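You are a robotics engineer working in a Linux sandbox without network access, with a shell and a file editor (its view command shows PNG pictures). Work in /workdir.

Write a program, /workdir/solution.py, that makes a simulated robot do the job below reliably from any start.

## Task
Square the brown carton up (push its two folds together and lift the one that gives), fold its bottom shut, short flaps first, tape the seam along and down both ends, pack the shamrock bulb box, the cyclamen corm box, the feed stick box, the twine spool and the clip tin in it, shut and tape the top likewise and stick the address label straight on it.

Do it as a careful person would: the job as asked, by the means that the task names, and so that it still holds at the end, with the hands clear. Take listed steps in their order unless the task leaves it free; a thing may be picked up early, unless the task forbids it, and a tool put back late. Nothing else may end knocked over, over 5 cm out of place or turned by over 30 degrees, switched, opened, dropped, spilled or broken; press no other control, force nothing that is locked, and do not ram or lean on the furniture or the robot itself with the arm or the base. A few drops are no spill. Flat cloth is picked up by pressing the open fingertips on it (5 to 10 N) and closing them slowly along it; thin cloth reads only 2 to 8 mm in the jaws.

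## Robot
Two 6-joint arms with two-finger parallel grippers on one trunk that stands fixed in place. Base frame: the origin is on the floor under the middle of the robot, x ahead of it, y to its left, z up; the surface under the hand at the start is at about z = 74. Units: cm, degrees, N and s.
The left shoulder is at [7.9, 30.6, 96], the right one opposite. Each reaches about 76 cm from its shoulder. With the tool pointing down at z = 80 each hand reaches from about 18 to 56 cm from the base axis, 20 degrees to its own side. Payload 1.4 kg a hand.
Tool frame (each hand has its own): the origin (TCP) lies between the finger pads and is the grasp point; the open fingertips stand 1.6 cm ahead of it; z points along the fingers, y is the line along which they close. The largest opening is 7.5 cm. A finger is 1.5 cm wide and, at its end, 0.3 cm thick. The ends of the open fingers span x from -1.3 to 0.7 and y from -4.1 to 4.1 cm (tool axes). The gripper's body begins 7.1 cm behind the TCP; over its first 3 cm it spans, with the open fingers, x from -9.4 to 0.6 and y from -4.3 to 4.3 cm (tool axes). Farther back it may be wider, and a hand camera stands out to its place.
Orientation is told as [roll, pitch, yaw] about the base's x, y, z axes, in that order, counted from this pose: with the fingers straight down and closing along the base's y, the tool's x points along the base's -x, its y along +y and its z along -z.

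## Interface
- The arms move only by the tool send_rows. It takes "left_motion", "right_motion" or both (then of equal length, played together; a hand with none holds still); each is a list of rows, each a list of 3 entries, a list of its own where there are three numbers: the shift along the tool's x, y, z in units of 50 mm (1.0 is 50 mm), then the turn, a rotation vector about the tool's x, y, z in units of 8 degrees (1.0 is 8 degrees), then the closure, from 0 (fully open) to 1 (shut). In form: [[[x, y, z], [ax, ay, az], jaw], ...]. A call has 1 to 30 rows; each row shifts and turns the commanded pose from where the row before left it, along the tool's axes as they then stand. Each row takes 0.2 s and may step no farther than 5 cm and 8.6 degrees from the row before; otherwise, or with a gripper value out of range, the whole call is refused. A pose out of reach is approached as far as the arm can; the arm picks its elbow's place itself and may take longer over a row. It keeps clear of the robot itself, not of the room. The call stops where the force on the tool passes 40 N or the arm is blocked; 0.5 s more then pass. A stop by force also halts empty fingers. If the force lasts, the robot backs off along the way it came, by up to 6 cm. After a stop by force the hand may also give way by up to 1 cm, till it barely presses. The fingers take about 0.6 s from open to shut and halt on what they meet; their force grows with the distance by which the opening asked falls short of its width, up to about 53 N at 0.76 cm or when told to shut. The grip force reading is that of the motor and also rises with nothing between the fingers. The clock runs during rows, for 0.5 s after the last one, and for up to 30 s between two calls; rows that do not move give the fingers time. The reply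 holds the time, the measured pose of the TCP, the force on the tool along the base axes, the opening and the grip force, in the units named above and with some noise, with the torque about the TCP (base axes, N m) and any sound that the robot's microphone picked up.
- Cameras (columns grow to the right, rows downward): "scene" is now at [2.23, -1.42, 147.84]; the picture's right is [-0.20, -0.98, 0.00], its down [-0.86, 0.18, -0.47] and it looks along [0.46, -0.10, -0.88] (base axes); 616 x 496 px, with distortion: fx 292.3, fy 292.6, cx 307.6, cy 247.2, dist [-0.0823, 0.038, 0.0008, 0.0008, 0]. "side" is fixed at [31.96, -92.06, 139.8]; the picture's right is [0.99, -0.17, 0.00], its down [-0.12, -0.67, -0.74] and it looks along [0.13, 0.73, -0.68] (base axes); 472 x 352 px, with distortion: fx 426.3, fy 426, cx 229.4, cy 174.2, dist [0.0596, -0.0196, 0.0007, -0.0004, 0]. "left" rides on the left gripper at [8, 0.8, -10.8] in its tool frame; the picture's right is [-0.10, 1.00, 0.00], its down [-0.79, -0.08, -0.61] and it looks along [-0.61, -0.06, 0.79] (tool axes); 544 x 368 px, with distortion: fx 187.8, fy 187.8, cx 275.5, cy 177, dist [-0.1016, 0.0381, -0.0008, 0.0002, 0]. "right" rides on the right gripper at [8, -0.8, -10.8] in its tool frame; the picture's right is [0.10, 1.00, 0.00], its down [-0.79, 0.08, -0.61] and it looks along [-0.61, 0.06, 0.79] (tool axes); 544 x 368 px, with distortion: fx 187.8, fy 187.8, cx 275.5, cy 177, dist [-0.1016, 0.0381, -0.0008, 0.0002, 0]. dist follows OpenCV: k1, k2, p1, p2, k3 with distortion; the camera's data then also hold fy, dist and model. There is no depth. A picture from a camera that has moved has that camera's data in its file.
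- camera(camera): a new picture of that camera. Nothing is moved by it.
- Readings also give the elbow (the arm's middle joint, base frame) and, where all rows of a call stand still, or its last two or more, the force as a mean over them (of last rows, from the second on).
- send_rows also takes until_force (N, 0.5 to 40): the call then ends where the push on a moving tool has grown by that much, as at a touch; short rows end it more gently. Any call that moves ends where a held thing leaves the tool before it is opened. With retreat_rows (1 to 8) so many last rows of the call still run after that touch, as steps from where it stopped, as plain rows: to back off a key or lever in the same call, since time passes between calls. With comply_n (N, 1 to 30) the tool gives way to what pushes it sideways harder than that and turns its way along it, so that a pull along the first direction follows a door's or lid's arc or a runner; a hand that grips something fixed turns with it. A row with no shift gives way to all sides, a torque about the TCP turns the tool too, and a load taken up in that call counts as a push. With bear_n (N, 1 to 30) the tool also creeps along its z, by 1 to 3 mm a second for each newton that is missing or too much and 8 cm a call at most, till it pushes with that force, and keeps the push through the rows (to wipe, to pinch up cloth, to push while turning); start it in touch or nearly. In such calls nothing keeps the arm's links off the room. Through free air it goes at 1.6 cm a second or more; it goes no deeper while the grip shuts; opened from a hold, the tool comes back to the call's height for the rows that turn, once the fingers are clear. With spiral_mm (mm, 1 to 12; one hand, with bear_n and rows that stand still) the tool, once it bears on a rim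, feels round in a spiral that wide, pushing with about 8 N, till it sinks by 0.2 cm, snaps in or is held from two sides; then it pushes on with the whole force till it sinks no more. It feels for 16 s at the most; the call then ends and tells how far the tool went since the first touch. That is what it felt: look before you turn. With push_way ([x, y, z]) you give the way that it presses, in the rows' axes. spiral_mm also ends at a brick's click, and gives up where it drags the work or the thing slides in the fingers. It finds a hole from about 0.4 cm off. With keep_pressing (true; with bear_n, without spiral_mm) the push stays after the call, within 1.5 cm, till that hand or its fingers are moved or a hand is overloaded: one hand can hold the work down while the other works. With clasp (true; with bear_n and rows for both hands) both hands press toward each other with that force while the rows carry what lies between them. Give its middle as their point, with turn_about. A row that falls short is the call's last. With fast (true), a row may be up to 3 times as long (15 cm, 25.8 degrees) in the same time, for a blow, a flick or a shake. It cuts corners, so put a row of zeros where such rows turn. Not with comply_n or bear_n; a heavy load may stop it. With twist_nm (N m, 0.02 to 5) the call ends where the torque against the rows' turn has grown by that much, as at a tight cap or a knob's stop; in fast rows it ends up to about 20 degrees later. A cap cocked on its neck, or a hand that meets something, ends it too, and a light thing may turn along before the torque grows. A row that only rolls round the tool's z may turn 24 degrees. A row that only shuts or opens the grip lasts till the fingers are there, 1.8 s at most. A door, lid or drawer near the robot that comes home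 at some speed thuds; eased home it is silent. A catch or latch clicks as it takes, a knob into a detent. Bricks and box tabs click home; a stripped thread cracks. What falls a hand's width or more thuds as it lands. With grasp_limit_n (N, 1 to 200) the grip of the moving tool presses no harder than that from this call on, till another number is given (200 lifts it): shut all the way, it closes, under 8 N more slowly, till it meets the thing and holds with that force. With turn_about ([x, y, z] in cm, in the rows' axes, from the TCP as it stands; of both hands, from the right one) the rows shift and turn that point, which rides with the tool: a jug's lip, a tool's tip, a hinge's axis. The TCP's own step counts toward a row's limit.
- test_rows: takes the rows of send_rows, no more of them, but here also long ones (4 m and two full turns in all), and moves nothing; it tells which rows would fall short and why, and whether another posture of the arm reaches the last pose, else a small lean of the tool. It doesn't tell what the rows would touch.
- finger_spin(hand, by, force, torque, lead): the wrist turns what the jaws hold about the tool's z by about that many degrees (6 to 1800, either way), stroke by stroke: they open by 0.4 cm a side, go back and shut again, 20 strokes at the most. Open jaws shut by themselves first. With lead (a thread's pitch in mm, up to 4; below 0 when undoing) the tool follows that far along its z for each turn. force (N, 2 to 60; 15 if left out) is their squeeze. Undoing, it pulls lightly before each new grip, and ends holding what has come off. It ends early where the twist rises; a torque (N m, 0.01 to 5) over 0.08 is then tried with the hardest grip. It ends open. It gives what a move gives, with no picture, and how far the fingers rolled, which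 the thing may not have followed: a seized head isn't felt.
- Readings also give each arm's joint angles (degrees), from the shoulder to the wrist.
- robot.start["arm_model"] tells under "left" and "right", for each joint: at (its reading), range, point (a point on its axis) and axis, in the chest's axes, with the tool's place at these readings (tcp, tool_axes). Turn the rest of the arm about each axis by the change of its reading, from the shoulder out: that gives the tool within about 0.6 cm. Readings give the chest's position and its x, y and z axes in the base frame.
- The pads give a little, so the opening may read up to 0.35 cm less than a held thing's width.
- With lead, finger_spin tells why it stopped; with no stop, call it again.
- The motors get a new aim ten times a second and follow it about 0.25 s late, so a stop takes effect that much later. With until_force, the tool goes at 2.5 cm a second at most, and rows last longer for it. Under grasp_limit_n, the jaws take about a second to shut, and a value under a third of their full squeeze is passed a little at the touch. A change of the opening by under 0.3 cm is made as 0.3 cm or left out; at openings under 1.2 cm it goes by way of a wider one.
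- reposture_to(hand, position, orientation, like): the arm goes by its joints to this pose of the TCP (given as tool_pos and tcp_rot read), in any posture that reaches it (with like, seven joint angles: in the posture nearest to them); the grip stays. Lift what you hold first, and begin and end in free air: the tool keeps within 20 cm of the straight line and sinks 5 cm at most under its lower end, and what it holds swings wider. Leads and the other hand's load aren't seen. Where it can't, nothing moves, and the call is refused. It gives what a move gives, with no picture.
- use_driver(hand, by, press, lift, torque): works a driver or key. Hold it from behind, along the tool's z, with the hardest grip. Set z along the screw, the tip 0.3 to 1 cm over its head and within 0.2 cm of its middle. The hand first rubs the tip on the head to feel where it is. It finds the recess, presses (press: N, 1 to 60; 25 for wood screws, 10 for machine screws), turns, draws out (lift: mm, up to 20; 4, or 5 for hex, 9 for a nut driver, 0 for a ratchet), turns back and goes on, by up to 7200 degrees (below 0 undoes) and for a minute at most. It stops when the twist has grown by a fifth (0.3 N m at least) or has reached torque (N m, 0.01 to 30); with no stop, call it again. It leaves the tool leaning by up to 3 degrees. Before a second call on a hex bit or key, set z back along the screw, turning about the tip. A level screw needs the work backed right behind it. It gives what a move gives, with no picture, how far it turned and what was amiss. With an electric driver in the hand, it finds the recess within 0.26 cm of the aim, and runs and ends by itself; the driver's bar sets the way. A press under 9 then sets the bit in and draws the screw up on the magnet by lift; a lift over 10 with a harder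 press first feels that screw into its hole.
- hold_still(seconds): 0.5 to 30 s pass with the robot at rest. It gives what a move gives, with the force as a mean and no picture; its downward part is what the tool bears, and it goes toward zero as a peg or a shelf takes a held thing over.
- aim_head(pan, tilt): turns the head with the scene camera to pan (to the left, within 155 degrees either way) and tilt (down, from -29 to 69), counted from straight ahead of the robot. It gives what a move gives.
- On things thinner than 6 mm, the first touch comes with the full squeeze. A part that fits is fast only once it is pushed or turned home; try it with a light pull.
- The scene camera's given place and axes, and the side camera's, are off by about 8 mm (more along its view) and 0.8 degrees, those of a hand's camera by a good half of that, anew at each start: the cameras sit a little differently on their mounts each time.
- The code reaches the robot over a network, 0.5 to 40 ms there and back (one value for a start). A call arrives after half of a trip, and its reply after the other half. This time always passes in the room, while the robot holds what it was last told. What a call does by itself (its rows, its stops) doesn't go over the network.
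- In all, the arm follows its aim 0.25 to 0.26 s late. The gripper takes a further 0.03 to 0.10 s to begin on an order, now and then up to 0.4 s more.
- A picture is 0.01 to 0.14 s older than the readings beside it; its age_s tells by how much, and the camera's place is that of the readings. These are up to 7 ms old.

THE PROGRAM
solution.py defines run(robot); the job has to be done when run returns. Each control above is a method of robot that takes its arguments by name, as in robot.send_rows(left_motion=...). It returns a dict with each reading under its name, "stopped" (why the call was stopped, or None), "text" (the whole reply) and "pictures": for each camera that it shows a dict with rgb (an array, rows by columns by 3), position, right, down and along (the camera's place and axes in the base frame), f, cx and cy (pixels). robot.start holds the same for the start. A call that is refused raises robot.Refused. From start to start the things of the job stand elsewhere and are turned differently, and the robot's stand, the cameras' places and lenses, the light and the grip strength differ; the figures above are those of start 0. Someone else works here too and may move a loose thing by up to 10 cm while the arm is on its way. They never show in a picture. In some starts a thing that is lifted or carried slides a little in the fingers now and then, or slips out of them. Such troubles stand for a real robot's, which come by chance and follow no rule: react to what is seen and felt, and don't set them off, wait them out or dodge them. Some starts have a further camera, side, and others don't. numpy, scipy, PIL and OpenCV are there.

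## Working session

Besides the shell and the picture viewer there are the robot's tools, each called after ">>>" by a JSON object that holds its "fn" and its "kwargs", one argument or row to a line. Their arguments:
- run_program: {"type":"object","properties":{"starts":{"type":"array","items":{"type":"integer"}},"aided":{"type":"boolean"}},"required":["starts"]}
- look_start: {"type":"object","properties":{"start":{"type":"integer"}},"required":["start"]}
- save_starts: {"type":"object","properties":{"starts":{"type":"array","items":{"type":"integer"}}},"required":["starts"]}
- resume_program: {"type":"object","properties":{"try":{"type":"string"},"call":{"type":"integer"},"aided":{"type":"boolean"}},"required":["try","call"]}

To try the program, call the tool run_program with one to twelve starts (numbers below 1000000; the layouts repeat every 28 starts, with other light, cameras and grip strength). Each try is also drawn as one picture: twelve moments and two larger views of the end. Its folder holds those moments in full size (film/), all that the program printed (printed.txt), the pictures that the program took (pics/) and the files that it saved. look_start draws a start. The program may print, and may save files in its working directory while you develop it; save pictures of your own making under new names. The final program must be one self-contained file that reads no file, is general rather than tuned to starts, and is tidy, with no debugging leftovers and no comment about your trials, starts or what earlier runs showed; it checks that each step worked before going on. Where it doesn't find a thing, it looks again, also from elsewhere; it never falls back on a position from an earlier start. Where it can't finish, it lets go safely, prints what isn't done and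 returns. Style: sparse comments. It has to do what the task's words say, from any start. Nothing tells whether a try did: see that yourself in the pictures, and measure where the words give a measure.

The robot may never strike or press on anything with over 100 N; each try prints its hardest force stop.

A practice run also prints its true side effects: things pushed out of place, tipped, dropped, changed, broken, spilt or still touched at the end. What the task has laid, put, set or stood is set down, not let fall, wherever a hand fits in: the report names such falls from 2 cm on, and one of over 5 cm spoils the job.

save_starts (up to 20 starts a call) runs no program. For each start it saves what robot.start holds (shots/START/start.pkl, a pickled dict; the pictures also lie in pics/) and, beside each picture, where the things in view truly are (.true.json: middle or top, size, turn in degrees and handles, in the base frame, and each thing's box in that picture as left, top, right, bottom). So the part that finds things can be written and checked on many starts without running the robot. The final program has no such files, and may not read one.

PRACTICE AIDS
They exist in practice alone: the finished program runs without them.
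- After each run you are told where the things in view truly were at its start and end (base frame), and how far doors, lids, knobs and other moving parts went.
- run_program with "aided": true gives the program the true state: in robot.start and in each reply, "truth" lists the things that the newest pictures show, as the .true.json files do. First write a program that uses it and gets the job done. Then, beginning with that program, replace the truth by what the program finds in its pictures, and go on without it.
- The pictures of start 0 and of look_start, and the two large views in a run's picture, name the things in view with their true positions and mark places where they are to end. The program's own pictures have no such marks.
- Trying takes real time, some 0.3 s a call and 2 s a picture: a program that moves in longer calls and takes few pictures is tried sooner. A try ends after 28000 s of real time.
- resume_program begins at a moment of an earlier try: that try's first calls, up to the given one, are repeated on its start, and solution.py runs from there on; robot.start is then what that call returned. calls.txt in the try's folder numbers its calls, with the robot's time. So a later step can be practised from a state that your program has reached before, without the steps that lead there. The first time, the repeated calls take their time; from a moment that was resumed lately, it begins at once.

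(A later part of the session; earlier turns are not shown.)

```bash
cd /workdir && cat src/h_square.py src/m_job.py
```

```text
def pressed(poses, jaw, forces, point=TIP):
    forces = np.broadcast_to(forces, (len(poses), 3))
    return [(p, R, jaw, (force, point)) for (p, R), force in zip(poses, forces)]


def spun(z, x, angles=(0, -50, 50, -100, 100)):
    return [aim(z, turn(z, a) @ x) for a in angles]


def moved(a, b):
    return np.linalg.norm(a.middle - b.middle) + 0.2 * np.linalg.norm(rotvec(a.axes.T @ b.axes))


# The tube's angle, its shift to the right, the push along the right wall and across it, and the right hand's lean.
CRACKING = [(2, 0, 21, 0), (9, 0, 21, 2), (15, 0, 17, 3.5), (26, 0, 12, 3.5), (36, 0, 10, 3), (47, 0, 9, 3), (58, 0, 8, 3), (69, 0, 7, 3)]
RAISING = [(0, 0, 7, 2, 10), (26, 0, 10, 3.5, 10), (36, 0, 9, 3, 10), (47, 0, 8, 3, 7), (60, 0, 7, 3, 0), (75, 0, 8, 3, -10), (90, 0, 8, 3, -23),
           (90, 0.2, 7, 3, -23), (90, 9, 7, 3, -23), (105, 9, 10, 2.5, -35), (120, 9, 7, 2.5, -42), (138, 9, 4, 2.5, -46)]
SQUARE, AJAR = 8, 7


class Tube:
    """The carton's states on the way through some steps, a centimetre left of where it lies."""

    def __init__(self, flat, steps):
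        self.ex, self.ey = ex, ey = flat.axes[:, 0], flat.axes[:, 2]
        angles = [max(step[0], flat.shear) for step in steps]
        feet = [vec(*flat.wall(0)[0][:2], TABLE) + ex * (step[1] * (flat.shear < 50) - 1) for step in steps]
        self.states = [lying_carton(foot, ex, angle) for foot, angle in zip(feet, angles)]
        self.scenes = [state.panels() for state in self.states]
        self.left = [foot - ey * 3 - ex * 12.6 + Z * (2.5 if step[1] else 0.1) for foot, step in zip(feet, steps)]
        self.right = [foot - ey * 3 + ex * 12 + self.way(angle) * 17 + Z * CARD for foot, angle in zip(feet, angles)]
        self.pushes = [self.way(angle + 90) * step[3] - self.way(angle) * step[2] for angle, step in zip(angles, steps)]
        self.braces = [ex * (3 + step[1] / 3) if step[1] else ex * (-push @ ex - 1) - Z * 4 for push, step in zip(self.pushes, steps)]

    def way(self, angle):
        return self.ex * cos(angle) + Z * sin(angle)

    def leaning(self, side, swing, lean, flip=1):
        d = turn(Z, side * swing) @ self.ex * side
        return aim(d * sin(lean) - Z * cos(lean), -cross(Z, d) * side * flip)


class Squarer(Eyes):
    def must(self, paths, **options):
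        if not self.rig.follow(paths, **options):
            raise Failed(f"a move was cut short: {self.rig.last['stopped'] or 'out of reach'}")

    def bracing(self, flat, **more):
        """The left fingertip's path at the left fold, and how hard the hand is put to it."""
        room, tube = self.room, Tube(flat, RAISING[:SQUARE + 1])
        choices = [tube.leaning(1, 0, 35, -1)] + [tube.leaning(1, swing, 35 + swing / 8) for swing in (0, 25, 50, 65)]
        poses = room.stroke("left", tube.left[:2], choices, tube.scenes, stiff=(20, 20, 20), wanted=1.5, other=(), **more)
        cost = room.cost
        poses += room.stroke("left", tube.left[2:], [poses[-1][1]], tube.scenes[2:], after=poses[-1][1], other=(), **more)
        return pressed(poses, 1, tube.braces), max(cost, room.cost / 1.5)

    def cracking(self, flat, **more):
        """The right fingertip's corner in the right fold."""
        tube, corner = Tube(flat, CRACKING), vec(0.7, 0.3, 1.6)
        choices = [tube.leaning(-1, *pair) for pair in ((60, 47), (40, 44), (20, 42))]
        tips, scenes = [tube.right[0] + tube.ex * 3] + tube.right, tube.scenes[:1] + tube.scenes
        poses = self.room.stroke("right", tips, choices, scenes, point=corner, stiff=(10, 10, 10), wanted=1.5, other=(), **more)
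        return pressed(poses[1:], 1, tube.pushes, corner), self.room.cost

    def raising(self, flat, **more):
        """The right fingers' flank on the right fold, leaning over it more and more."""
        tube = Tube(flat, RAISING)
        axes = [aim(-tube.way(90 - step[4]) + tube.ey * 0.15, -tube.ey) for step in RAISING]
        flank = vec(0, -0.8 * np.sign(axes[0][:, 1] @ tube.ex), 0.4)
        tips = [tip + Z * 0.3 for tip in tube.right]
        poses = self.room.stroke("right", tips, [axes], tube.scenes, point=flank, stiff=(6, 0.7, 6), other=(), **more)
        return pressed(poses, 1, tube.pushes, flank), 5 * self.room.cost

    def squaring_cost(self, flat, bound=np.inf):
        cost = 0
        for plan in (self.bracing, self.cracking, self.raising):
            if cost < bound:
                cost = max(cost, plan(flat, skip=("item",))[1])
        return cost

    def opening_place(self):
        """The flat carton as it lies or, if the hands lack room there, slid to the nearest place where they have it."""
        flat = self.carton
        best = (0 if flat.shear > AJAR else self.squaring_cost(flat), flat)
        if best[0] < 4:
            return flat
        foot, way = flat.wall(0)[0], bearing(flat.axes[:, 0])
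        fixed = [box for key, box in self.room.boxes.items() if not key.startswith(("table", "item"))]
        shifts = product((0, -4, -8, -12), (0, -4, 4), (0, -90 - way, -80 - way))
        for dx, dy, yaw in sorted(shifts, key=lambda d: np.hypot(*d[:2]) + 0.3 * abs(d[2]))[1:]:
            half, there = (lying_carton(foot + vec(dx, dy, 0) * s, heading(way + yaw * s), 2) for s in (0.5, 1))
            points = np.vstack([edge_points(box.corners()[[0, 2, 6, 4]], True, 2) for box in half.panels() + there.panels()])
            if foot[0] + dx > self.table[0] + 7 and points[:, 0].min() > 19 and min(box.distance(points).min() for box in fixed) > 1.2:
                best = min(best, (self.squaring_cost(there, best[0]), there), key=lambda option: option[0])
                if best[0] < 2:
                    break
        return best[1]

    def slide(self, there):
        """Drags the flat carton under the right hand's open fingertips."""
        flat = self.carton
        tips = [c.wall(0)[0] + c.axes[:, 0] * 10.5 + Z * 1.1 for c in (flat, there)]
        choices = [[aim(c.axes[:, 2] * sin(lean) - Z * cos(lean), -c.axes[:, 2]) for c in (flat, there)] for lean in (15, 30)]
        start, end = self.room.stroke("right", tips, choices, opening=7.5, stiff=(20, 0.5, 20), skip=("table",), other=())
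        self.rest("left")
        self.go("right", start[0] + Z * 5, start[1], 0)
        if moved(flat, self.see_carton(free=HANDS)) < 2:
            pull = -Z * 11 + unit(end[0] - start[0]) * 4
            self.must({"right": [start, (*start, 0, (-Z * 11, TIP)), (*start, 0, (pull, TIP)), end, (), (*end, 0, NO_PUSH)]}, step=0.8, spin=2.5)
            self.must({"right": [(end[0] + Z * 6,)]})
            self.see_carton(there, reach=8, free=HANDS)

    def square(self, hover):
        """Pushes the folds together and lifts the right one, then folds the tube well past square, so that it stays open."""
        flat = self.carton
        ex, ajar = flat.axes[:, 0], flat.shear > AJAR
        left, right = self.bracing(flat)[0], (self.raising if ajar else self.cracking)(flat)[0]
        self.go("left", left[0][0] + Z * 6, left[0][1], 1)
        self.go("right", right[0][0] + ex * 3 + Z * 6, right[0][1], 1)
        if moved(flat, self.see_carton(free=HANDS)) > 0.8:
            return False
        self.must({"left": [(left[0][0] + Z,)]}, step=1.5)
        self.must({"left": [(*left[0][:3], (-Z * 3, TIP))]}, step=0.3)
        if not ajar:
            self.crack(flat, left[0], right, hover)
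            there = Tube(flat, CRACKING).states[2]
            seen = self.see_tube(there, (18, 2))
            if seen.shear <= AJAR or np.linalg.norm((seen.wall(0)[0] - there.wall(0)[0]) @ there.axes * (1, 1, 0.5)) > 1.8:
                self.must({"left": [(None, None, 1, NO_PUSH), (left[0][0] + Z * 6,)]}, step=0.8)
                return False
            flat = lying_carton(flat.wall(0)[0], ex, seen.shear)
            right = self.raising(flat)[0]
            self.go("right", right[0][0] + ex * 3 + Z * 3, right[0][1], 1, 1.5)
        self.raise_tube(flat, left, right)
        return self.see_tube(self.carton, (88, 58, 28), HANDS).shear > 72

    def crack(self, flat, left, right, hover):
        """A flat tube opens only if the right fingertip meets its fold between the two layers, so that height is felt from the table."""
        rig, tube = self.rig, Tube(flat, CRACKING)
        p, R, _, (_, corner) = right[0]
        ex = tube.ex
        left = pressed([left[:2]] * len(right), 1, tube.braces)
        self.must({"right": [(p + ex * 3 + Z * 0.5,)]}, step=1.5)
        self.must({"right": [(p + ex * 3 - Z * 0.5, R, 1, (-Z * 3, corner))]}, step=0.3)
        level = rig.pose("right")[0][2] + hover
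        p = vec(*p[:2], level)
        for gap in (3, 2.6, 2.2, 1.8):
            self.must({"right": [(p + ex * gap, R, 1, NO_PUSH)]}, step=0.3)
            p[2] += 0.7 * (level - rig.pose("right")[0][2])
        self.must({"right": [(p, R, 1, (-ex * 4, corner))]}, step=0.3)
        light = (None, None, None, (ex * 3 - Z * 4, TIP))
        if (p - rig.pose("right")[0]) @ ex < 1.3:
            self.must({"left": [light, left[0]], "right": [(p, R, 1, (-ex * 7, corner)), (p, R, 1, right[0][3])]}, step=0.6)
            self.must({"left": left[1:], "right": right[1:]}, step=0.6)
            self.must({"left": [light], "right": [pose[:3] + (NO_PUSH,) for pose in right[:2:-1]]}, step=1)
            p, R = right[3][:2]
        self.must({"right": [(p + ex * 4, R, 1, NO_PUSH)]}, step=0.8)

    def raise_tube(self, flat, left, right):
        tube = Tube(flat, RAISING)
        p, R, _, (_, flank) = right[0]
        ex = tube.ex
        self.must({"right": [(p + ex * 2.5, R)]}, step=1.2)
        self.must({"right": [(p, R, 1, (-ex * 3, flank))]}, step=0.4)
        self.must({"left": left, "right": right[:len(left)]}, step=0.6)
        p, R = left[-1][:2]
        self.must({"left": [(p - ex * 2 + Z, R, 1, NO_PUSH), (p - ex * 3 + Z * 4,)]})
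        self.carton = tube.states[SQUARE]
        self.rest("left")
        self.must({"right": right[SQUARE + 1:]}, step=0.6)
        self.rig.wait(2)
        p, R = right[SQUARE][:2]
        self.must({"right": right[-2:SQUARE - 1:-1] + [(p, R, 1, NO_PUSH)]}, step=0.8)
        self.must({"right": [(p + tube.way(30) * 5,), (p + tube.way(30) * 9 + Z * 3,)]}, step=0.6)

    def clasp_plan(self, place, way, roll, lift):
        """The shut right fingertips on one end wall, and on the other the open left ones, which keep the tube square."""
        room, carton = self.room, self.carton.but(shear=90.0).on_table()
        start = bearing(carton.axes[:, 0])
        states = [carton] * 2
        for s in np.linspace(0, 1, 7):
            states.append(carton.rolled(roll * s).at(carton.middle + (vec(*place, 0) - carton.middle) * s, start + wrap(way - start) * s).on_table(lift))
        states += [states[-1].on_table(-0.2), states[-1].on_table()]
        ups = np.sign(np.round(carton.axes[2] + states[-1].axes[2]))
        spot = (4.3 * ups[1], (-1, 0, 2.3 if roll else 1.8)[int(ups[2]) + 1])
        scenes = [c.panels() for c in states]
        outs = np.r_[3.5, np.zeros(len(states) - 2), 3.5] + (LONG + CARD) / 2
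        tips = {h: [c.middle + c.axes @ vec(side * out, *spot) for c, out in zip(states, outs)] for h, side in zip(HANDS, (-1, 1))}
        signs = [sign for sign in (1, -1) if max(sign * c.axes[2, 2] for c in states) < 0.3]
        choices = [[aim(c.axes[:, 0], c.axes[:, 2] * sign) @ turn(Y, 18) for c in states] for sign in signs]
        left = room.stroke("left", tips["left"], choices, scenes, opening=5.6, stiff=(30, 0.4, 30), play=22 if roll else 35, other=())
        choices = list(zip(*(spun(-c.frame()[0], -Z) for c in states)))
        right = room.stroke("right", tips["right"], choices, scenes, stiff=(0.4, 0.4, 0.3), play=33 if roll else 90, other=())
        return states, {"left": left, "right": right}

    def carry(self, place, way, roll=0, lift=1.2):
        """Takes the carton between both hands, rolls it about its seam and sets it down at a place, with the seam a given way."""
        rig = self.rig
        for _ in range(3):
            states, poses = self.clasp_plan(place, way, roll, lift)
            squeeze = np.array([c.axes[:, 0] for c in states[1:-1]]) * (8.5 if roll else 7)
            paths = {"left": pressed(poses["left"][1:-1], 0.25, squeeze), "right": pressed(poses["right"][1:-1], 1, -squeeze)}
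            for h in HANDS:
                self.go(h, *poses[h][0], paths[h][0][2])
            if moved(self.carton, self.see_carton(free=HANDS)) < 1:
                break
        self.must({h: [paths[h][0][:3]] for h in HANDS}, step=0.7)
        self.must({h: [(None, None, None, (paths[h][0][3][0] * k / 5, TIP)) for k in range(1, 6)] for h in HANDS})
        for first, last in ((1, 4), (4, 6), (6, 8)):
            self.must({h: paths[h][first:last] for h in HANDS}, step=1.0, spin=4)
            tips = [p + R @ TIP for p, R in map(rig.pose, HANDS)]
            if (tips[1] - tips[0]) @ states[last].axes[:, 0] < LONG - 3:
                print("The carton has slipped from the hands.")
                break
        else:
            self.must({h: paths[h][-1:] for h in HANDS}, step=0.5)
            last = len(states) - 1
        self.must({h: [(None, None, None, (rig.goal[h][3][0] * k / 4, TIP)) for k in (3, 2, 1, 0)] for h in HANDS})
        self.must({h: [(rig.goal[h][0] + states[last].axes[:, 0] * side * 3.5 + Z * 0.2,)] for h, side in zip(HANDS, (-1, 1))}, step=0.8)
        ends = (states[-1], states[0]) if roll else states[-1:]
        self.see_carton(*(c.at(states[last].middle, bearing(states[last].axes[:, 0])) for c in ends), free=HANDS)

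    def bring(self, place, way, within=2.0):
        """Shifts the carton to a place; it is lifted only while it stands on open flaps."""
        for slack in (0, 1.5, 2.5, 3.5):
            if moved(self.carton, self.carton.at(place, way)) < within + slack:
                return
            self.carry(place, way, 0, 1.2 * (self.carton.stance == BOTTOM_UP))
        raise Failed("the carton did not come to its place")


FOLD_WAY = -80


def zone(spot, way, s, t, length, width):
    axes = turn(Z, way)
    return Box(vec(*spot[:2], TABLE) + axes @ vec(s, t, 0), axes, (length, width, 60))


def tape_way(spot):
    """The gun has to pass the left arm, so the seam points nearly at that shoulder."""
    return bearing(vec(*spot, 0) - shoulder("left")) + np.interp(spot[1], (-32, -24), (1, 4))


def roll_way(spot):
    """Both hands can stand square to the end walls."""
    return -92 + 0.9 * min(spot[1] + 19, 0)


def work_zones(spot):
    return [zone(spot, way, 0, 0, 24.7, 18) for way in (FOLD_WAY, tape_way(spot))]


def roll_zones(spot):
    return [zone(spot, roll_way(spot), 0, 0, 24.7, 27.6)]


def packing_zones(spot):
    return [zone(spot, FOLD_WAY, 0, 0, 24.7, 18), zone(spot + vec(2, 0), roll_way(spot), 0, 0, 24.7, 18)]


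class Job(Labeller):
    def prepare(self):
        self.survey()
        boxes, front = self.room.boxes, self.table[0]
        points = np.vstack([edge_points(boxes[key].corners()[[0, 2, 6, 4]], True) for key in ("feeder", "feeder label")])

        def beside_feeder(x, zones):
            return next(vec(x, y) for y in np.arange(-17, -90, -1) if min(z.distance(points).min() for z in zones((x, y))) > 3.5)

        self.roll_spot = beside_feeder(max(44, front + 17), roll_zones)
        self.spot = beside_feeder(max(43.5, front + 10), work_zones)
        if self.spot[1] < -24:
            self.spot = beside_feeder(max(41, front + 10), work_zones)
        self.pack_spot = beside_feeder(max(41, front + 8), lambda spot: packing_zones(spot) + [zone(spot, -90, -18, 0, 13, 8)])
        self.zones = roll_zones(self.roll_spot) + work_zones(self.spot) + packing_zones(self.pack_spot)
        self.parking = self.parking_place(self.zones + [boxes["poster"]])

    def open_up(self):
        for attempt in range(9):
            flat = self.opening_place()
            foot, way = flat.wall(0)[0], bearing(flat.axes[:, 0])
            self.clear(self.zones + [zone(foot, way, -12, -3, 14, 11), zone(foot, way, 8.5, 0, 40, 26)])
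            if flat is not self.carton:
                self.slide(flat)
            elif self.square((0.5, 0.62, 0.38)[attempt % 3]):
                return
        raise Failed("the carton does not open")

    def stand(self, stance):
        """Rolls the carton a quarter turn at a time, well away from the table's edge."""
        for _ in range(5):
            if self.carton.stance == stance:
                return
            self.bring(self.roll_spot, roll_way(self.roll_spot), 3)
            roll = max((90, -90), key=lambda a: self.carton.rolled(a).axes[:, 2] @ (Z * stance + X * 0.5))
            spot = self.pack_spot + (2, 0) if self.carton.rolled(roll).stance == UPRIGHT else self.roll_spot
            self.carry(spot, roll_way(spot), roll, 2)
        raise Failed("the carton was not turned")

    def fold_bottom(self):
        self.stand(BOTTOM_UP)
        self.bring(self.spot, FOLD_WAY)
        self.fold_short(130)
        self.fold_near()

    def fetch_gun(self):
        self.rest("left")
        self.take_gun(CARRY_GRIP)
        self.home = self.gun
        self.lay_gun(self.parking)

    def tape_seam(self):
        self.bring(self.spot, tape_way(self.spot), 1.5)
        self.hold_shut()
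        self.take_gun(WORK_GRIP)
        self.tape()
        self.lay_gun(self.parking)
        self.see_carton(free=HANDS)

    def turn_over(self):
        self.stand(UPRIGHT)
        self.bring(self.pack_spot, FOLD_WAY)

    def fold_top(self):
        self.bring(self.pack_spot, FOLD_WAY, 3)
        self.fold_short(126)
        self.fold_near()

    def return_gun(self):
        self.rest("left")
        self.take_gun(CARRY_GRIP)
        self.lay_gun(self.home)
        self.rest("right")

    def label(self):
        self.take_label()
        self.stick_label()
        self.rest(*HANDS)

    def steps(self):
        return [("finding the things", self.prepare), ("squaring the carton", self.open_up),
                ("folding the bottom", self.fold_bottom), ("fetching the tape gun", self.fetch_gun), ("taping the bottom", self.tape_seam),
                ("turning the carton over", self.turn_over), ("packing", self.pack), ("folding the top", self.fold_top),
                ("taping the top", self.tape_seam), ("putting the tape gun back", self.return_gun), ("sticking the label on", self.label)]
```

```bash
cd /workdir && cat src/f_see.py src/g_eyes.py
```

```text
def sample(image, pixels):
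    pixels = np.asarray(pixels, np.float32)
    return cv2.remap(np.asarray(image, np.float32), pixels[..., 0], pixels[..., 1], cv2.INTER_LINEAR)


def prism(middle, radius, height, sides=16):
    ring = np.array([heading(a) for a in np.arange(sides) * 360 / sides]) * radius
    return np.vstack([middle + ring + Z * height / 2, middle + ring - Z * height / 2])


def hulls(cam, solids, z):
    """For each convex solid, its outline on the plane and the numbers of the corners that make it."""
    first = 0
    for solid in solids:
        flat = cam.cast(solid, z)[:, :2]
        order = cv2.convexHull(flat.astype(np.float32), returnPoints=False).ravel()
        yield flat[order], order + first
        first += len(solid)


def outline(cam, solids, step):
    """Points on the solids' common outline, as weights of their corners, with their pixels and outward normals."""
    corners = np.vstack(solids)
    shapes = list(hulls(cam, solids, TABLE))
    weights, outs = [], []
    for flat, order in shapes:
        for a, b, edge in zip(order, np.roll(order, -1), np.roll(flat, -1, 0) - flat):
            shares = np.arange(0.5, np.linalg.norm(corners[a] - corners[b]) / step + 0.2)
            part = np.zeros((len(shares), len(corners)))
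            part[:, b] = shares / max(len(shares), 1)
            part[:, a] = 1 - part[:, b]
            weights.append(part)
            outs.append(np.tile(unit([edge[1], -edge[0], 1e-9]), (len(shares), 1)))
    weights, outs = np.vstack(weights), np.vstack(outs)
    points = cam.cast(weights @ corners, TABLE)
    free = (points - cam.pos) @ cam.R[:, 2] > 3
    for flat, _ in shapes:
        edges, to = np.roll(flat, -1, 0) - flat, (points + outs * 0.3)[:, None, :2] - flat
        free &= (edges[:, 0] * to[..., 1] - edges[:, 1] * to[..., 0]).min(1) < 0
    pixels = cam.project(points)
    along = cam.project(points + np.cross(Z, outs) * 0.1) - pixels
    normals = along[:, ::-1] * (-1, 1) / (np.linalg.norm(along, axis=1, keepdims=True) + 1e-9)
    free &= ((pixels > 5) & (pixels < np.array(cam.rgb.shape[1::-1]) - 6)).all(1)
    return weights[free], pixels[free], normals[free]


def borders(cam, solids, inside, outside, reach, step):
    """Finds the step from one colour to the other within some pixels of the outline."""
    weights, pixels, normals = outline(cam, solids, step)
    if not len(pixels):
        return weights, pixels, normals, 0
    span = np.arange(-reach - 5, reach + 5.1, 0.5)
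    lines = pixels[:, None] + normals[:, None] * span[:, None]
    kernel = np.r_[np.ones(6), np.zeros(9)][None] / 6
    match = np.minimum(cv2.filter2D(sample(inside, lines), -1, kernel), cv2.filter2D(sample(outside, lines), -1, kernel[:, ::-1]))
    match *= np.abs(span) <= reach
    blend = cv2.filter2D(sample(outside, lines) - sample(inside, lines), -1, np.sign(np.arange(-4.0, 5))[None]) / 8
    rows, at = np.arange(len(pixels)), np.argmax((match > 0.7) * (2 + blend - 0.4 * np.abs(span) / reach), 1)
    found = match[rows, at] > 0.7
    colours = sample(cam.smooth, lines)[rows[:, None], np.clip(at[:, None] + np.arange(-6, 7), 0, len(span) - 1)]
    before, after = colours[:, :2].mean(1, keepdims=True), colours[:, -2:].mean(1, keepdims=True)
    shares = ((colours - after) * (before - after)).sum(2) / (((before - after) ** 2).sum(2) + 1e-6)
    offsets = span[at] + 0.5 * (np.clip(shares[:, 2:-2], 0, 1).sum(1) - 4.5)
    return weights[found], (pixels + normals * offsets[:, None])[found], normals[found], len(pixels)


def misses(cam, solids, border):
    weights, pixels, normals, _ = border
    return ((cam.project(weights @ np.vstack(solids)) - pixels) * normals).sum(1)


def refine(cams, shape, guess, inside, spread, reaches=(5, 3, 2), step=0.5):
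    """Fits the shape's values to its borders with the table. Gives them, their deviations and the share of the outline seen."""
    values, spread = np.array(guess, float), np.array(spread, float)
    masks = [(cam.mask(*inside) & ~own_hand(cam), cam.mask("table") & ~cam.mask(*inside)) for cam in cams]
    for reach in reaches:
        found = [borders(cam, shape(values), *pair, reach, step) for cam, pair in zip(cams, masks)]
        for scale in (0.5 * reach, 0.25 * reach):
            trials = [shape(values + change) for change in np.vstack([0 * spread, np.diag(spread) * 0.002])]
            r, *moved = (np.concatenate([misses(cam, solids, border) for cam, border in zip(cams, found)]) for solids in trials)
            J = (np.array(moved) - r).T / 0.002
            weights = 0.5 / (1 + (r / scale) ** 2) ** 2
            cover = np.linalg.inv((J.T * weights) @ J + np.eye(len(values)))
            values = values - spread * (cover @ ((J.T * weights) @ r + (values - guess) / spread))
    return values, spread * np.sqrt(np.diag(cover)), (np.abs(r) < 1.2).sum() / max(1, sum(border[3] for border in found))


def plan_view(cam, image, middle, half, z, cell):
    """The image as a map of the level plane: rows along x, columns along y."""
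    steps = np.arange(-round(half / cell), round(half / cell) + 1) * cell
    points = np.stack(np.broadcast_arrays(middle[0] + steps[:, None], middle[1] + steps, z), -1)
    return sample(image, cam.project(points)) * ((points - cam.pos) @ cam.R[:, 2] > 3)


def search(cam, shape, guess, score, reach, turns, cell=0.4, rim=1.6):
    """The place (x, y, yaw) near the guess where the shape best covers what scores high and is rimmed by what scores low."""
    best = (-np.inf,)
    z = np.vstack(shape(guess))[:, 2].mean()
    size = np.linalg.norm(cam.cast(np.vstack(shape(guess)), z)[:, :2] - guess[:2], axis=1).max() + rim + 1
    seen, count = plan_view(cam, score, guess, size + reach, z, cell), round(size / cell)
    for yaw in guess[2] + np.asarray(turns):
        body = np.zeros((2 * count + 1,) * 2, np.uint8)
        for flat, _ in hulls(cam, shape(vec(*guess[:2], yaw)), z):
            cv2.fillConvexPoly(body, np.int32(((flat - guess[:2]) / cell + count)[:, ::-1] * 16), 1, shift=4)
        around = cv2.dilate(body, cv2.getStructuringElement(cv2.MORPH_ELLIPSE, (2 * round(rim / cell) + 1,) * 2)) - body
        fits = cv2.matchTemplate(seen, np.float32(body / body.sum() - around / around.sum()), cv2.TM_CCORR)
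        at = np.unravel_index(fits.argmax(), fits.shape)
        best = max(best, (fits.max(), *(guess[:2] + (np.array(at) - len(fits) // 2) * cell), yaw))
    return np.array(best[1:]), best[0]


def flat_carton(place):
    """The four panels of the folded tube, flaps and all; the place is that of the wall on the table."""
    ex, ey = heading(place[2]), heading(place[2] + 90)
    panels = ((-11.7, 0, 12.3, 0, 13.7), (12.3, 0, 29.2, 0.6, 13.3), (-11.7, 0.35, 5.3, 0.95, 13.3), (5.3, 0.95, 29.2, 0.95, 13.7))
    return [np.array([vec(*place[:2], TABLE + z + up) + ex * s + ey * w for s, z in (p[:2], p[2:4]) for w in (-p[4], p[4]) for up in (0, CARD)])
            for p in panels]


def table_box(front, left, thick=2.35):
    return Box((front + 35, left - 60, TABLE - thick / 2), np.eye(3), (70, 120, thick))


def own_hand(cam):
    """The part of a hand camera's picture that the hand may fill."""
    mask = np.zeros(cam.rgb.shape[:2], np.uint8)
    if cam.name in HANDS:
        p, R = cam.reading
        fingers, body = hand_points(round(cam.opening, 1))
        seen = (cam.pos, cam.R)
        cam.pos, cam.R = cam.given
        for part in (*np.split(fingers, 2), body[body[:, 0] < 1]):
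            cv2.fillConvexPoly(mask, cv2.convexHull(np.int32(cam.project(part @ R.T + p))), 1)
        cam.pos, cam.R = seen
    return cv2.dilate(mask, np.ones((21, 21))) > 0


ARM_SPREAD = vec(0.8, 0.25, 0.25, 2.5, 2.5, 2.5, 1.0, 1.0, 0.5, 0.4, 0.4, 0.4, 0.4, 0.4, 0.4)
HEAD_SPREAD = vec(0.7, 0.7, 0.7, 0.8, 0.8, 1.2)


def calibrate(rig, cams, table, flat, reaches):
    """Fits the errors of the head and the arms to the outlines of the table and the flat carton in all pictures."""
    parts = {"scene": slice(5, 11), "left": slice(11, 26), "right": slice(26, 41)}
    spread = np.r_[np.full(5, 20.0), HEAD_SPREAD, ARM_SPREAD, ARM_SPREAD]
    mean = np.r_[table, flat, np.zeros(36)]
    values = np.r_[table, flat, rig.head_error, rig.arms["left"].errors, rig.arms["right"].errors]
    masks = []
    for cam in cams:
        green, card, free = cam.mask("table"), cam.mask("card"), ~own_hand(cam)
        masks.append([(green, ~green & ~card & free), (card, green)])

    def shapes(v):
        return [table_box(*v[:2]).corners()], flat_carton(v[2:5])

    def residuals(cam, found, v):
        rig.place(cam, v[parts[cam.name]])
        return np.concatenate([misses(cam, solids, border) for solids, border in zip(shapes(v), found)])

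    for reach in reaches:
        found = [[borders(rig.place(cam, values[parts[cam.name]]), solids, *pair, reach, step)
                  for solids, pair, step in zip(shapes(values), pairs, (2, 1))] for cam, pairs in zip(cams, masks)]
        for scale in reach * vec(0.8, 0.4, 0.2):
            normal, slope = np.diag(spread ** -2.0), (values - mean) / spread ** 2
            for cam, border in zip(cams, found):
                used = np.r_[0:5, parts[cam.name]]
                r = residuals(cam, border, values)
                J = np.column_stack([residuals(cam, border, values + step) - r for step in np.eye(41)[used] * 0.01]) / 0.01
                weights = 1 / (1 + (r / scale) ** 2) ** 2 / (1 + scale ** 2)
                # No picture counts for more than the arm's play allows.
                play = J[:, -6:] * 0.1
                W = np.diag(weights) - (play.T * weights).T @ np.linalg.solve(np.eye(6) + (play.T * weights) @ play, play.T * weights)
                normal[np.ix_(used, used)] += J.T @ W @ J
                slope[used] += J.T @ W @ r
            values = values - np.linalg.solve(normal, slope)
    rig.head_error = values[parts["scene"]]
    for h in HANDS:
        rig.arms[h].errors = values[parts[h]]
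        rig.sync(h)
    for cam in cams:
        rig.place(cam)
    return values[:2], values[2:5]


def find_table(cam):
    """The x of the table's front edge and the y of its left one."""
    score = np.float32(cam.mask("table"))
    return search(cam, lambda place: [table_box(*(place[:2] + (-35, 60))).corners()], vec(62, -22, 0), score, 25, [0], 0.5, 4)[0][:2] + (-35, 60)


def find_flat(cam):
    score = np.float32(cam.mask("card")) - cam.mask("table")
    place, fit = search(cam, flat_carton, vec(45, -20, -90), score, 24, np.arange(-45, 46, 3), 0.6, 2.4)
    return place if fit > 1.1 else None


ITEMS = {"shamrock bulb box": ("green", (7.5, 4.8, 4.0)), "cyclamen corm box": ("pink", (7.5, 4.8, 4.0)),
         "feed stick box": ("blue", (9.0, 4.2, 2.4)), "twine spool": ("tan", (4.8, 4.8, 3.8)), "clip tin": ("yellow", (5.4, 5.4, 3.0))}
LABEL = vec(11.4, 7.6, 0.02)


def covered(cam, solids, grow=0):
    """The pixels that the solids fill."""
    mask = np.zeros(cam.rgb.shape[:2], np.uint8)
    for flat, _ in hulls(cam, solids, TABLE):
        rim = edge_points(np.c_[flat, np.full(len(flat), TABLE)], True, 2)
        cv2.fillPoly(mask, [np.int32(np.clip(cam.project(rim), -2000, 2000) * 16)], 1, shift=4)
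    return cv2.dilate(mask, np.ones((2 * grow + 1,) * 2)) > 0


def arms_in_view(rig, cam):
    solids = []
    for hand in set(HANDS) - {cam.name}:
        p, R = rig.pose(hand)
        fingers, body = hand_points(round(rig.opening(hand), 1))
        solids += [part @ R.T + p for part in (*np.split(fingers, 2), body)]
        balls = [prism(middle, radius, 1.5 * radius, 8) for middle, radius in zip(*arm_balls(hand, rig.arms[hand].joints(p, R)))]
        solids += [np.vstack(pair) for pair in zip(balls, balls[1:])]
    return covered(cam, [solid for solid in solids if solid[:, 2].max() < cam.pos[2] - 3], 1)


def locate(cam, shape, guess, reach, turns, colours, others=(), ignore=None, least=0.6, cell=0.4):
    """Looks for a thing of these colours on the table. Gives its place, or None."""
    free = ~own_hand(cam) if ignore is None else ~own_hand(cam) & ~ignore
    score = np.float32((cam.mask(*colours) - 0.3 * cam.mask("table")) * free)
    place, _ = search(cam, shape, np.array(guess, float), score, reach, turns, cell * 1.5)
    score = np.float32((cam.mask(*colours) + 0.7 * cam.mask(*others, *colours) - 0.3 * cam.mask("table")) * free)
    place, _ = search(cam, shape, vec(*place[:2], guess[2]), score, 3.5, turns, cell)
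    scale = np.clip(cam.K[0, 0] / np.linalg.norm(cam.pos - vec(*place[:2], TABLE)), 3, 8)
    place, _, seen = refine([cam], shape, place, colours + others, (1.5, 1.5, 10), (scale, 3, 2))
    body = covered(cam, shape(place))
    filled = (cam.mask(*colours) & body & free).sum() / max(1, (body & free).sum())
    return place if seen > 0.2 and filled > least else None


def item_shape(size):
    if size[0] == size[1]:
        return lambda place: [prism(vec(*place[:2], TABLE + size[2] / 2), size[0] / 2, size[2])]
    return lambda place: [Box(vec(*place[:2], TABLE + size[2] / 2), turn(Z, place[2]), size).corners()]


def find_item(cam, name, near, reach, ignore=None):
    colour, size = ITEMS[name]
    turns = [0] if size[0] == size[1] else np.arange(-90, 90, 7.5)
    others = ("white", "print") if colour == "green" else ("white",)
    place = locate(cam, item_shape(size), vec(*near[:2], 0), reach, turns, (colour,), others, ignore, 0.12 if colour == "green" else 0.3)
    return None if place is None else Item(name, vec(*place[:2], TABLE + size[2] / 2), place[2], size)


def gun_shape(place):
    middle, axes = lying_gun(place)
    return [Box(middle + axes @ vec(-8.8, -1.65, 0), axes, (13.1, 2.3, 3.3)).corners(), prism(middle + axes @ vec(3.9, 1, 0), 5.25, 4.8, 24)]


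def lying_gun(place):
    return vec(*place[:2], TABLE + 2.9), turn(Z, place[2])


def find_gun(cam, near, reach, ignore=None):
    return locate(cam, gun_shape, near, reach, np.arange(-180, 180, 5), ("red", "tape"), ("warm",), ignore, 0.4)


def feeder_boxes(place, under=0.0):
    """The place is that of the label, which points away from the robot."""
    top, axes = vec(*place[:2], TABLE + 7.5), turn(Z, place[2])
    return {"feeder": Box(top + axes @ vec(2.85, 0, -3.75), axes, (10.7, 11.8, 7.5)), "feeder label": Box(top - Z * under / 2, axes, LABEL + Z * under)}


def feeder_shape(place):
    return [box.corners() for box in feeder_boxes(place).values()]


def find_feeder(cam, near, reach, ignore=None):
    return locate(cam, feeder_shape, near, reach, np.arange(-45, 46, 5), ("grey", "white"), (), ignore)


def poster_box(place):
    axes = turn(Z, place[2]) @ turn(Y, 27)
    return Box(vec(*place[:2], TABLE) + axes @ vec(0.2, 0, 14.85), axes, (0.4, 42, 29.7))


def find_poster(cam, table):
    def shape(place):
        return [poster_box(place).corners()]

    score = np.float32(cam.mask("grey", "white")) - cam.mask("table")
    score *= covered(cam, [table_box(*table).corners()])
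    place, _ = search(cam, shape, vec(table[0] + 47, table[1] - 60, 0), score, 15, np.arange(-24, 25, 3), 0.6)
    return refine([cam], shape, place, ("grey", "white"), (2, 2, 4))[0]


def track(cam, guess, reach, turns, shear):
    """The carton on the table near the guess, the share of its outline that is seen, and the share that the picture denies."""
    def carton(v):
        return guess.but(middle=vec(*v[:2], 0), axes=turn(Z, v[2]) @ guess.axes, shear=max(guess.shear + v[3], 1.0)).on_table()

    def shape(v):
        return [box.corners() for box in carton(v).panels()]

    card, table = cam.mask("card", "tape"), cam.mask("table")
    angles = np.linspace(-turns, turns, 2 * round(turns / 3) + 1)
    place, _ = search(cam, lambda p: shape(np.r_[p, 0]), vec(*guess.middle[:2], 0), np.float32(card) - table, reach, angles)
    values, _, seen = refine([cam], shape, np.r_[place, 0], ("card", "tape"), (2, 2, 6, shear + 1e-3), (10, 6, 3, 2), 0.7)
    _, pixels, normals = outline(cam, shape(values), 0.7)
    inner, outer = (pixels[:, None] + normals[:, None] * side * np.arange(3, 9)[:, None] for side in (-1, 1))
    wrong = (sample(table, inner).min(1) > 0.5) | (sample(card, outer).min(1) > 0.5)
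    return carton(values), seen, wrong.mean()


ASIDE = {"left": (vec(20, 54, 102), rpy(0, -15, 55)), "right": (vec(17, -58, 101), rpy(0, -15, -65))}
REST = {"left": (vec(26, 46, 102), rpy(0, -20, 25)), "right": (vec(24, -52, 103), rpy(0, -20, -40))}
SWEEP = {"left": [(-10, 40, 60, 65, 35, -80), (20, 20, 130, -45, -70, -75), (30, 35, 90, 75, -50, -65),
                  (30, 20, 90, 75, -45, 80), (-5, 30, 90, 65, 40, 65), (-15, 30, 110, -35, 65, 65)],
         "right": [(-25, 20, 95, 75, 40, -85), (30, 0, 125, 55, -65, -105), (30, 35, 90, 75, -50, -65),
                   (25, 0, 130, 65, -65, 40), (15, -25, 120, 45, 40, 65), (-25, 5, 125, 65, 45, 100)]}


def gun_boxes(place):
    middle, axes = lying_gun(place)
    parts = {"roll": ((3.9, 1), 0, (10.5, 6.2, 5.8)), "roll across": ((3.9, 1), 90, (10.5, 6.2, 5.8)),
             "nose": ((10.5, -3.4), -20, (10, 5, 5.8)), "handle": ((-8.4, -1.65), 0, (14, 3, 3.4))}
    return {"gun " + key: Box(middle + axes @ vec(*at, 0), turn(Z, place[2] + yaw), size) for key, (at, yaw, size) in parts.items()}


class Eyes:
    """What is known of the things, and the looks that keep it true."""

    def __init__(self, robot):
        self.rig = Rig(robot)
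        self.room = Room(self.rig)
        self.carton = self.gun = self.grip = self.feeder = self.table = self.sought = None
        self.items, self.packed = {}, {}

    def go(self, hand, p, R, jaw=None, wanted=2.5, **more):
        self.room.travel(hand, p, R, jaw, wanted, extra=self.carton.panels() if self.carton else (), **more)

    def rest(self, *hands, poses=REST):
        for hand in hands:
            if np.linalg.norm(self.rig.goal[hand][0] - poses[hand][0]) > 2:
                self.go(hand, *poses[hand], wanted=3)

    def survey(self):
        """Finds all things, and the arms' errors from many views of the table and the flat carton."""
        rig, room = self.rig, self.room
        room.boxes = {"low": Box((70, 0, 70), np.eye(3), (106, 200, 28)), "far": Box((80, -20, 90), np.eye(3), (46, 120, 26))}
        rig.head(-15, 52)
        for _ in range(3):
            self.rest(*HANDS, poses=ASIDE)
            cams = [rig.look("scene")]
            flat = find_flat(cams[0])
            if flat is None:
                rig.head(-15 + room.rng.uniform(-15, 15), 56)
                continue
            self.table, flat = calibrate(rig, cams, find_table(cams[0]), flat, (8, 4, 3))
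            middle = vec(*flat[:2], 0) + heading(flat[2]) * 8.5
            for hand in HANDS:
                for q in SWEEP[hand]:
                    self.go(hand, *chain(hand, q + np.eye(6)[0] * bearing(middle - shoulder(hand)))[2:], wanted=3)
                    rig.wait(0.5)
                    cams.append(rig.look(hand))
                self.rest(hand, poses=ASIDE)
            cams.append(rig.look("scene"))
            after, _, seen = refine(cams[-1:], flat_carton, flat, ("card",), (2, 2, 5))
            if seen > 0.5 and (np.abs(after - flat) < (0.4, 0.4, 1)).all():
                break
        else:
            raise Failed("the flat carton was not found lying still")
        self.table, flat = calibrate(rig, cams, self.table, flat, (30, 20, 10, 5, 3))
        self.carton = lying_carton(flat, heading(flat[2]), 2)
        poster = poster_box(find_poster(cams[-1], self.table))
        room.boxes = {"table": table_box(*self.table, 8), "poster": Box(poster.middle + poster.axes[:, 0], poster.axes, poster.half * 2 + (3, 2, 2))}
        front, left = self.table
        self.seek("label", self.see_feeder, vec(front + 30, left - 30, 0), 25, cams[-1])
        self.seek("tape gun", self.see_gun, vec(front + 25, left - 95, 0), 25, cams[-1])
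        for name in ITEMS:
            self.seek(name, partial(self.see_item, name), vec(front + 30, left - 25, 0), 36, cams[-1])

    def seek(self, name, see, near, reach, cam=None):
        """Looks from the head, then with the arms out of the view, then through a hand's camera."""
        rig = self.rig
        if see(cam or rig.look("scene"), near, reach):
            return
        self.rest(*HANDS, poses=ASIDE)
        if see(rig.look("scene"), near, max(reach, 25)):
            return
        hand = HANDS[int(near[1] < -15)]
        for swing in (0, 25, -25):
            way = bearing(near - shoulder(hand)) + swing
            self.go(hand, shoulder(hand) + heading(way) * 34 + Z * 9, rpy(0, -35, way))
            if see(rig.look(hand), near, max(reach, 25)):
                return
        raise Failed(f"the {name} was not found")

    def look_again(self, hand, name, see, near):
        """From where the hand hovers; a thing that was just found from elsewhere is not sought a second time."""
        just, self.sought = self.sought == name, None
        if not see(self.rig.look(hand), near, 12) and not just:
            self.seek(name, see, near, 12)
            self.sought = name

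    def hidden(self, cam, *but):
        """The pixels that show something other than the open table: known large things and the arms."""
        solids = [b.corners() for key, b in self.room.boxes.items() if not key.startswith(("table", "item", "feeder label", *but))]
        mask = covered(cam, solids + [b.corners() for b in self.carton.panels()], 2)
        mask |= ~covered(cam, [Box(vec(*self.table, TABLE) + (35, -60, 2.5), np.eye(3), (74, 124, 5)).corners()])
        return mask | arms_in_view(self.rig, cam)

    def see_feeder(self, cam, near, reach):
        place = find_feeder(cam, near, reach, self.hidden(cam, "feeder"))
        if place is not None:
            self.feeder = place
            self.room.boxes.update(feeder_boxes(place, 7.5))
        return place is not None

    def see_gun(self, cam, near, reach):
        place = find_gun(cam, near, reach, self.hidden(cam, "gun"))
        if place is not None:
            self.gun = place
            self.room.boxes.update(gun_boxes(place))
        return place is not None

    def see_item(self, name, cam, near, reach):
        item = find_item(cam, name, near, reach, self.hidden(cam))
        if item:
            self.note(item)
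        return item is not None

    def note(self, item):
        self.items[item.name] = item
        self.room.boxes["item " + item.name] = item.box()

    def see_carton(self, *guesses, shear=0.0, reach=4.0, free=()):
        """Measures the carton where it is expected; failing that, farther round and with the free hands out of the view."""
        guesses = guesses or [self.carton]
        self.carton = guesses[0]
        for attempt, (far, turns) in enumerate(((reach, 14), (13, 35), (20, 60))):
            if attempt == 2:
                self.rest(*free)
            cam = self.rig.look("scene")
            carton, seen, wrong = max((track(cam, guess, far, turns, shear) for guess in guesses), key=lambda fit: fit[1] - 3 * fit[2])
            if seen > 0.3 and wrong < 0.12:
                self.carton = carton
                return carton
        raise Failed("the carton does not stand as it should")

    def see_tube(self, near, angles, free=("right",)):
        return self.see_carton(*(lying_carton(near.wall(0)[0], near.axes[:, 0], a) for a in angles), shear=12, reach=6, free=free)
```

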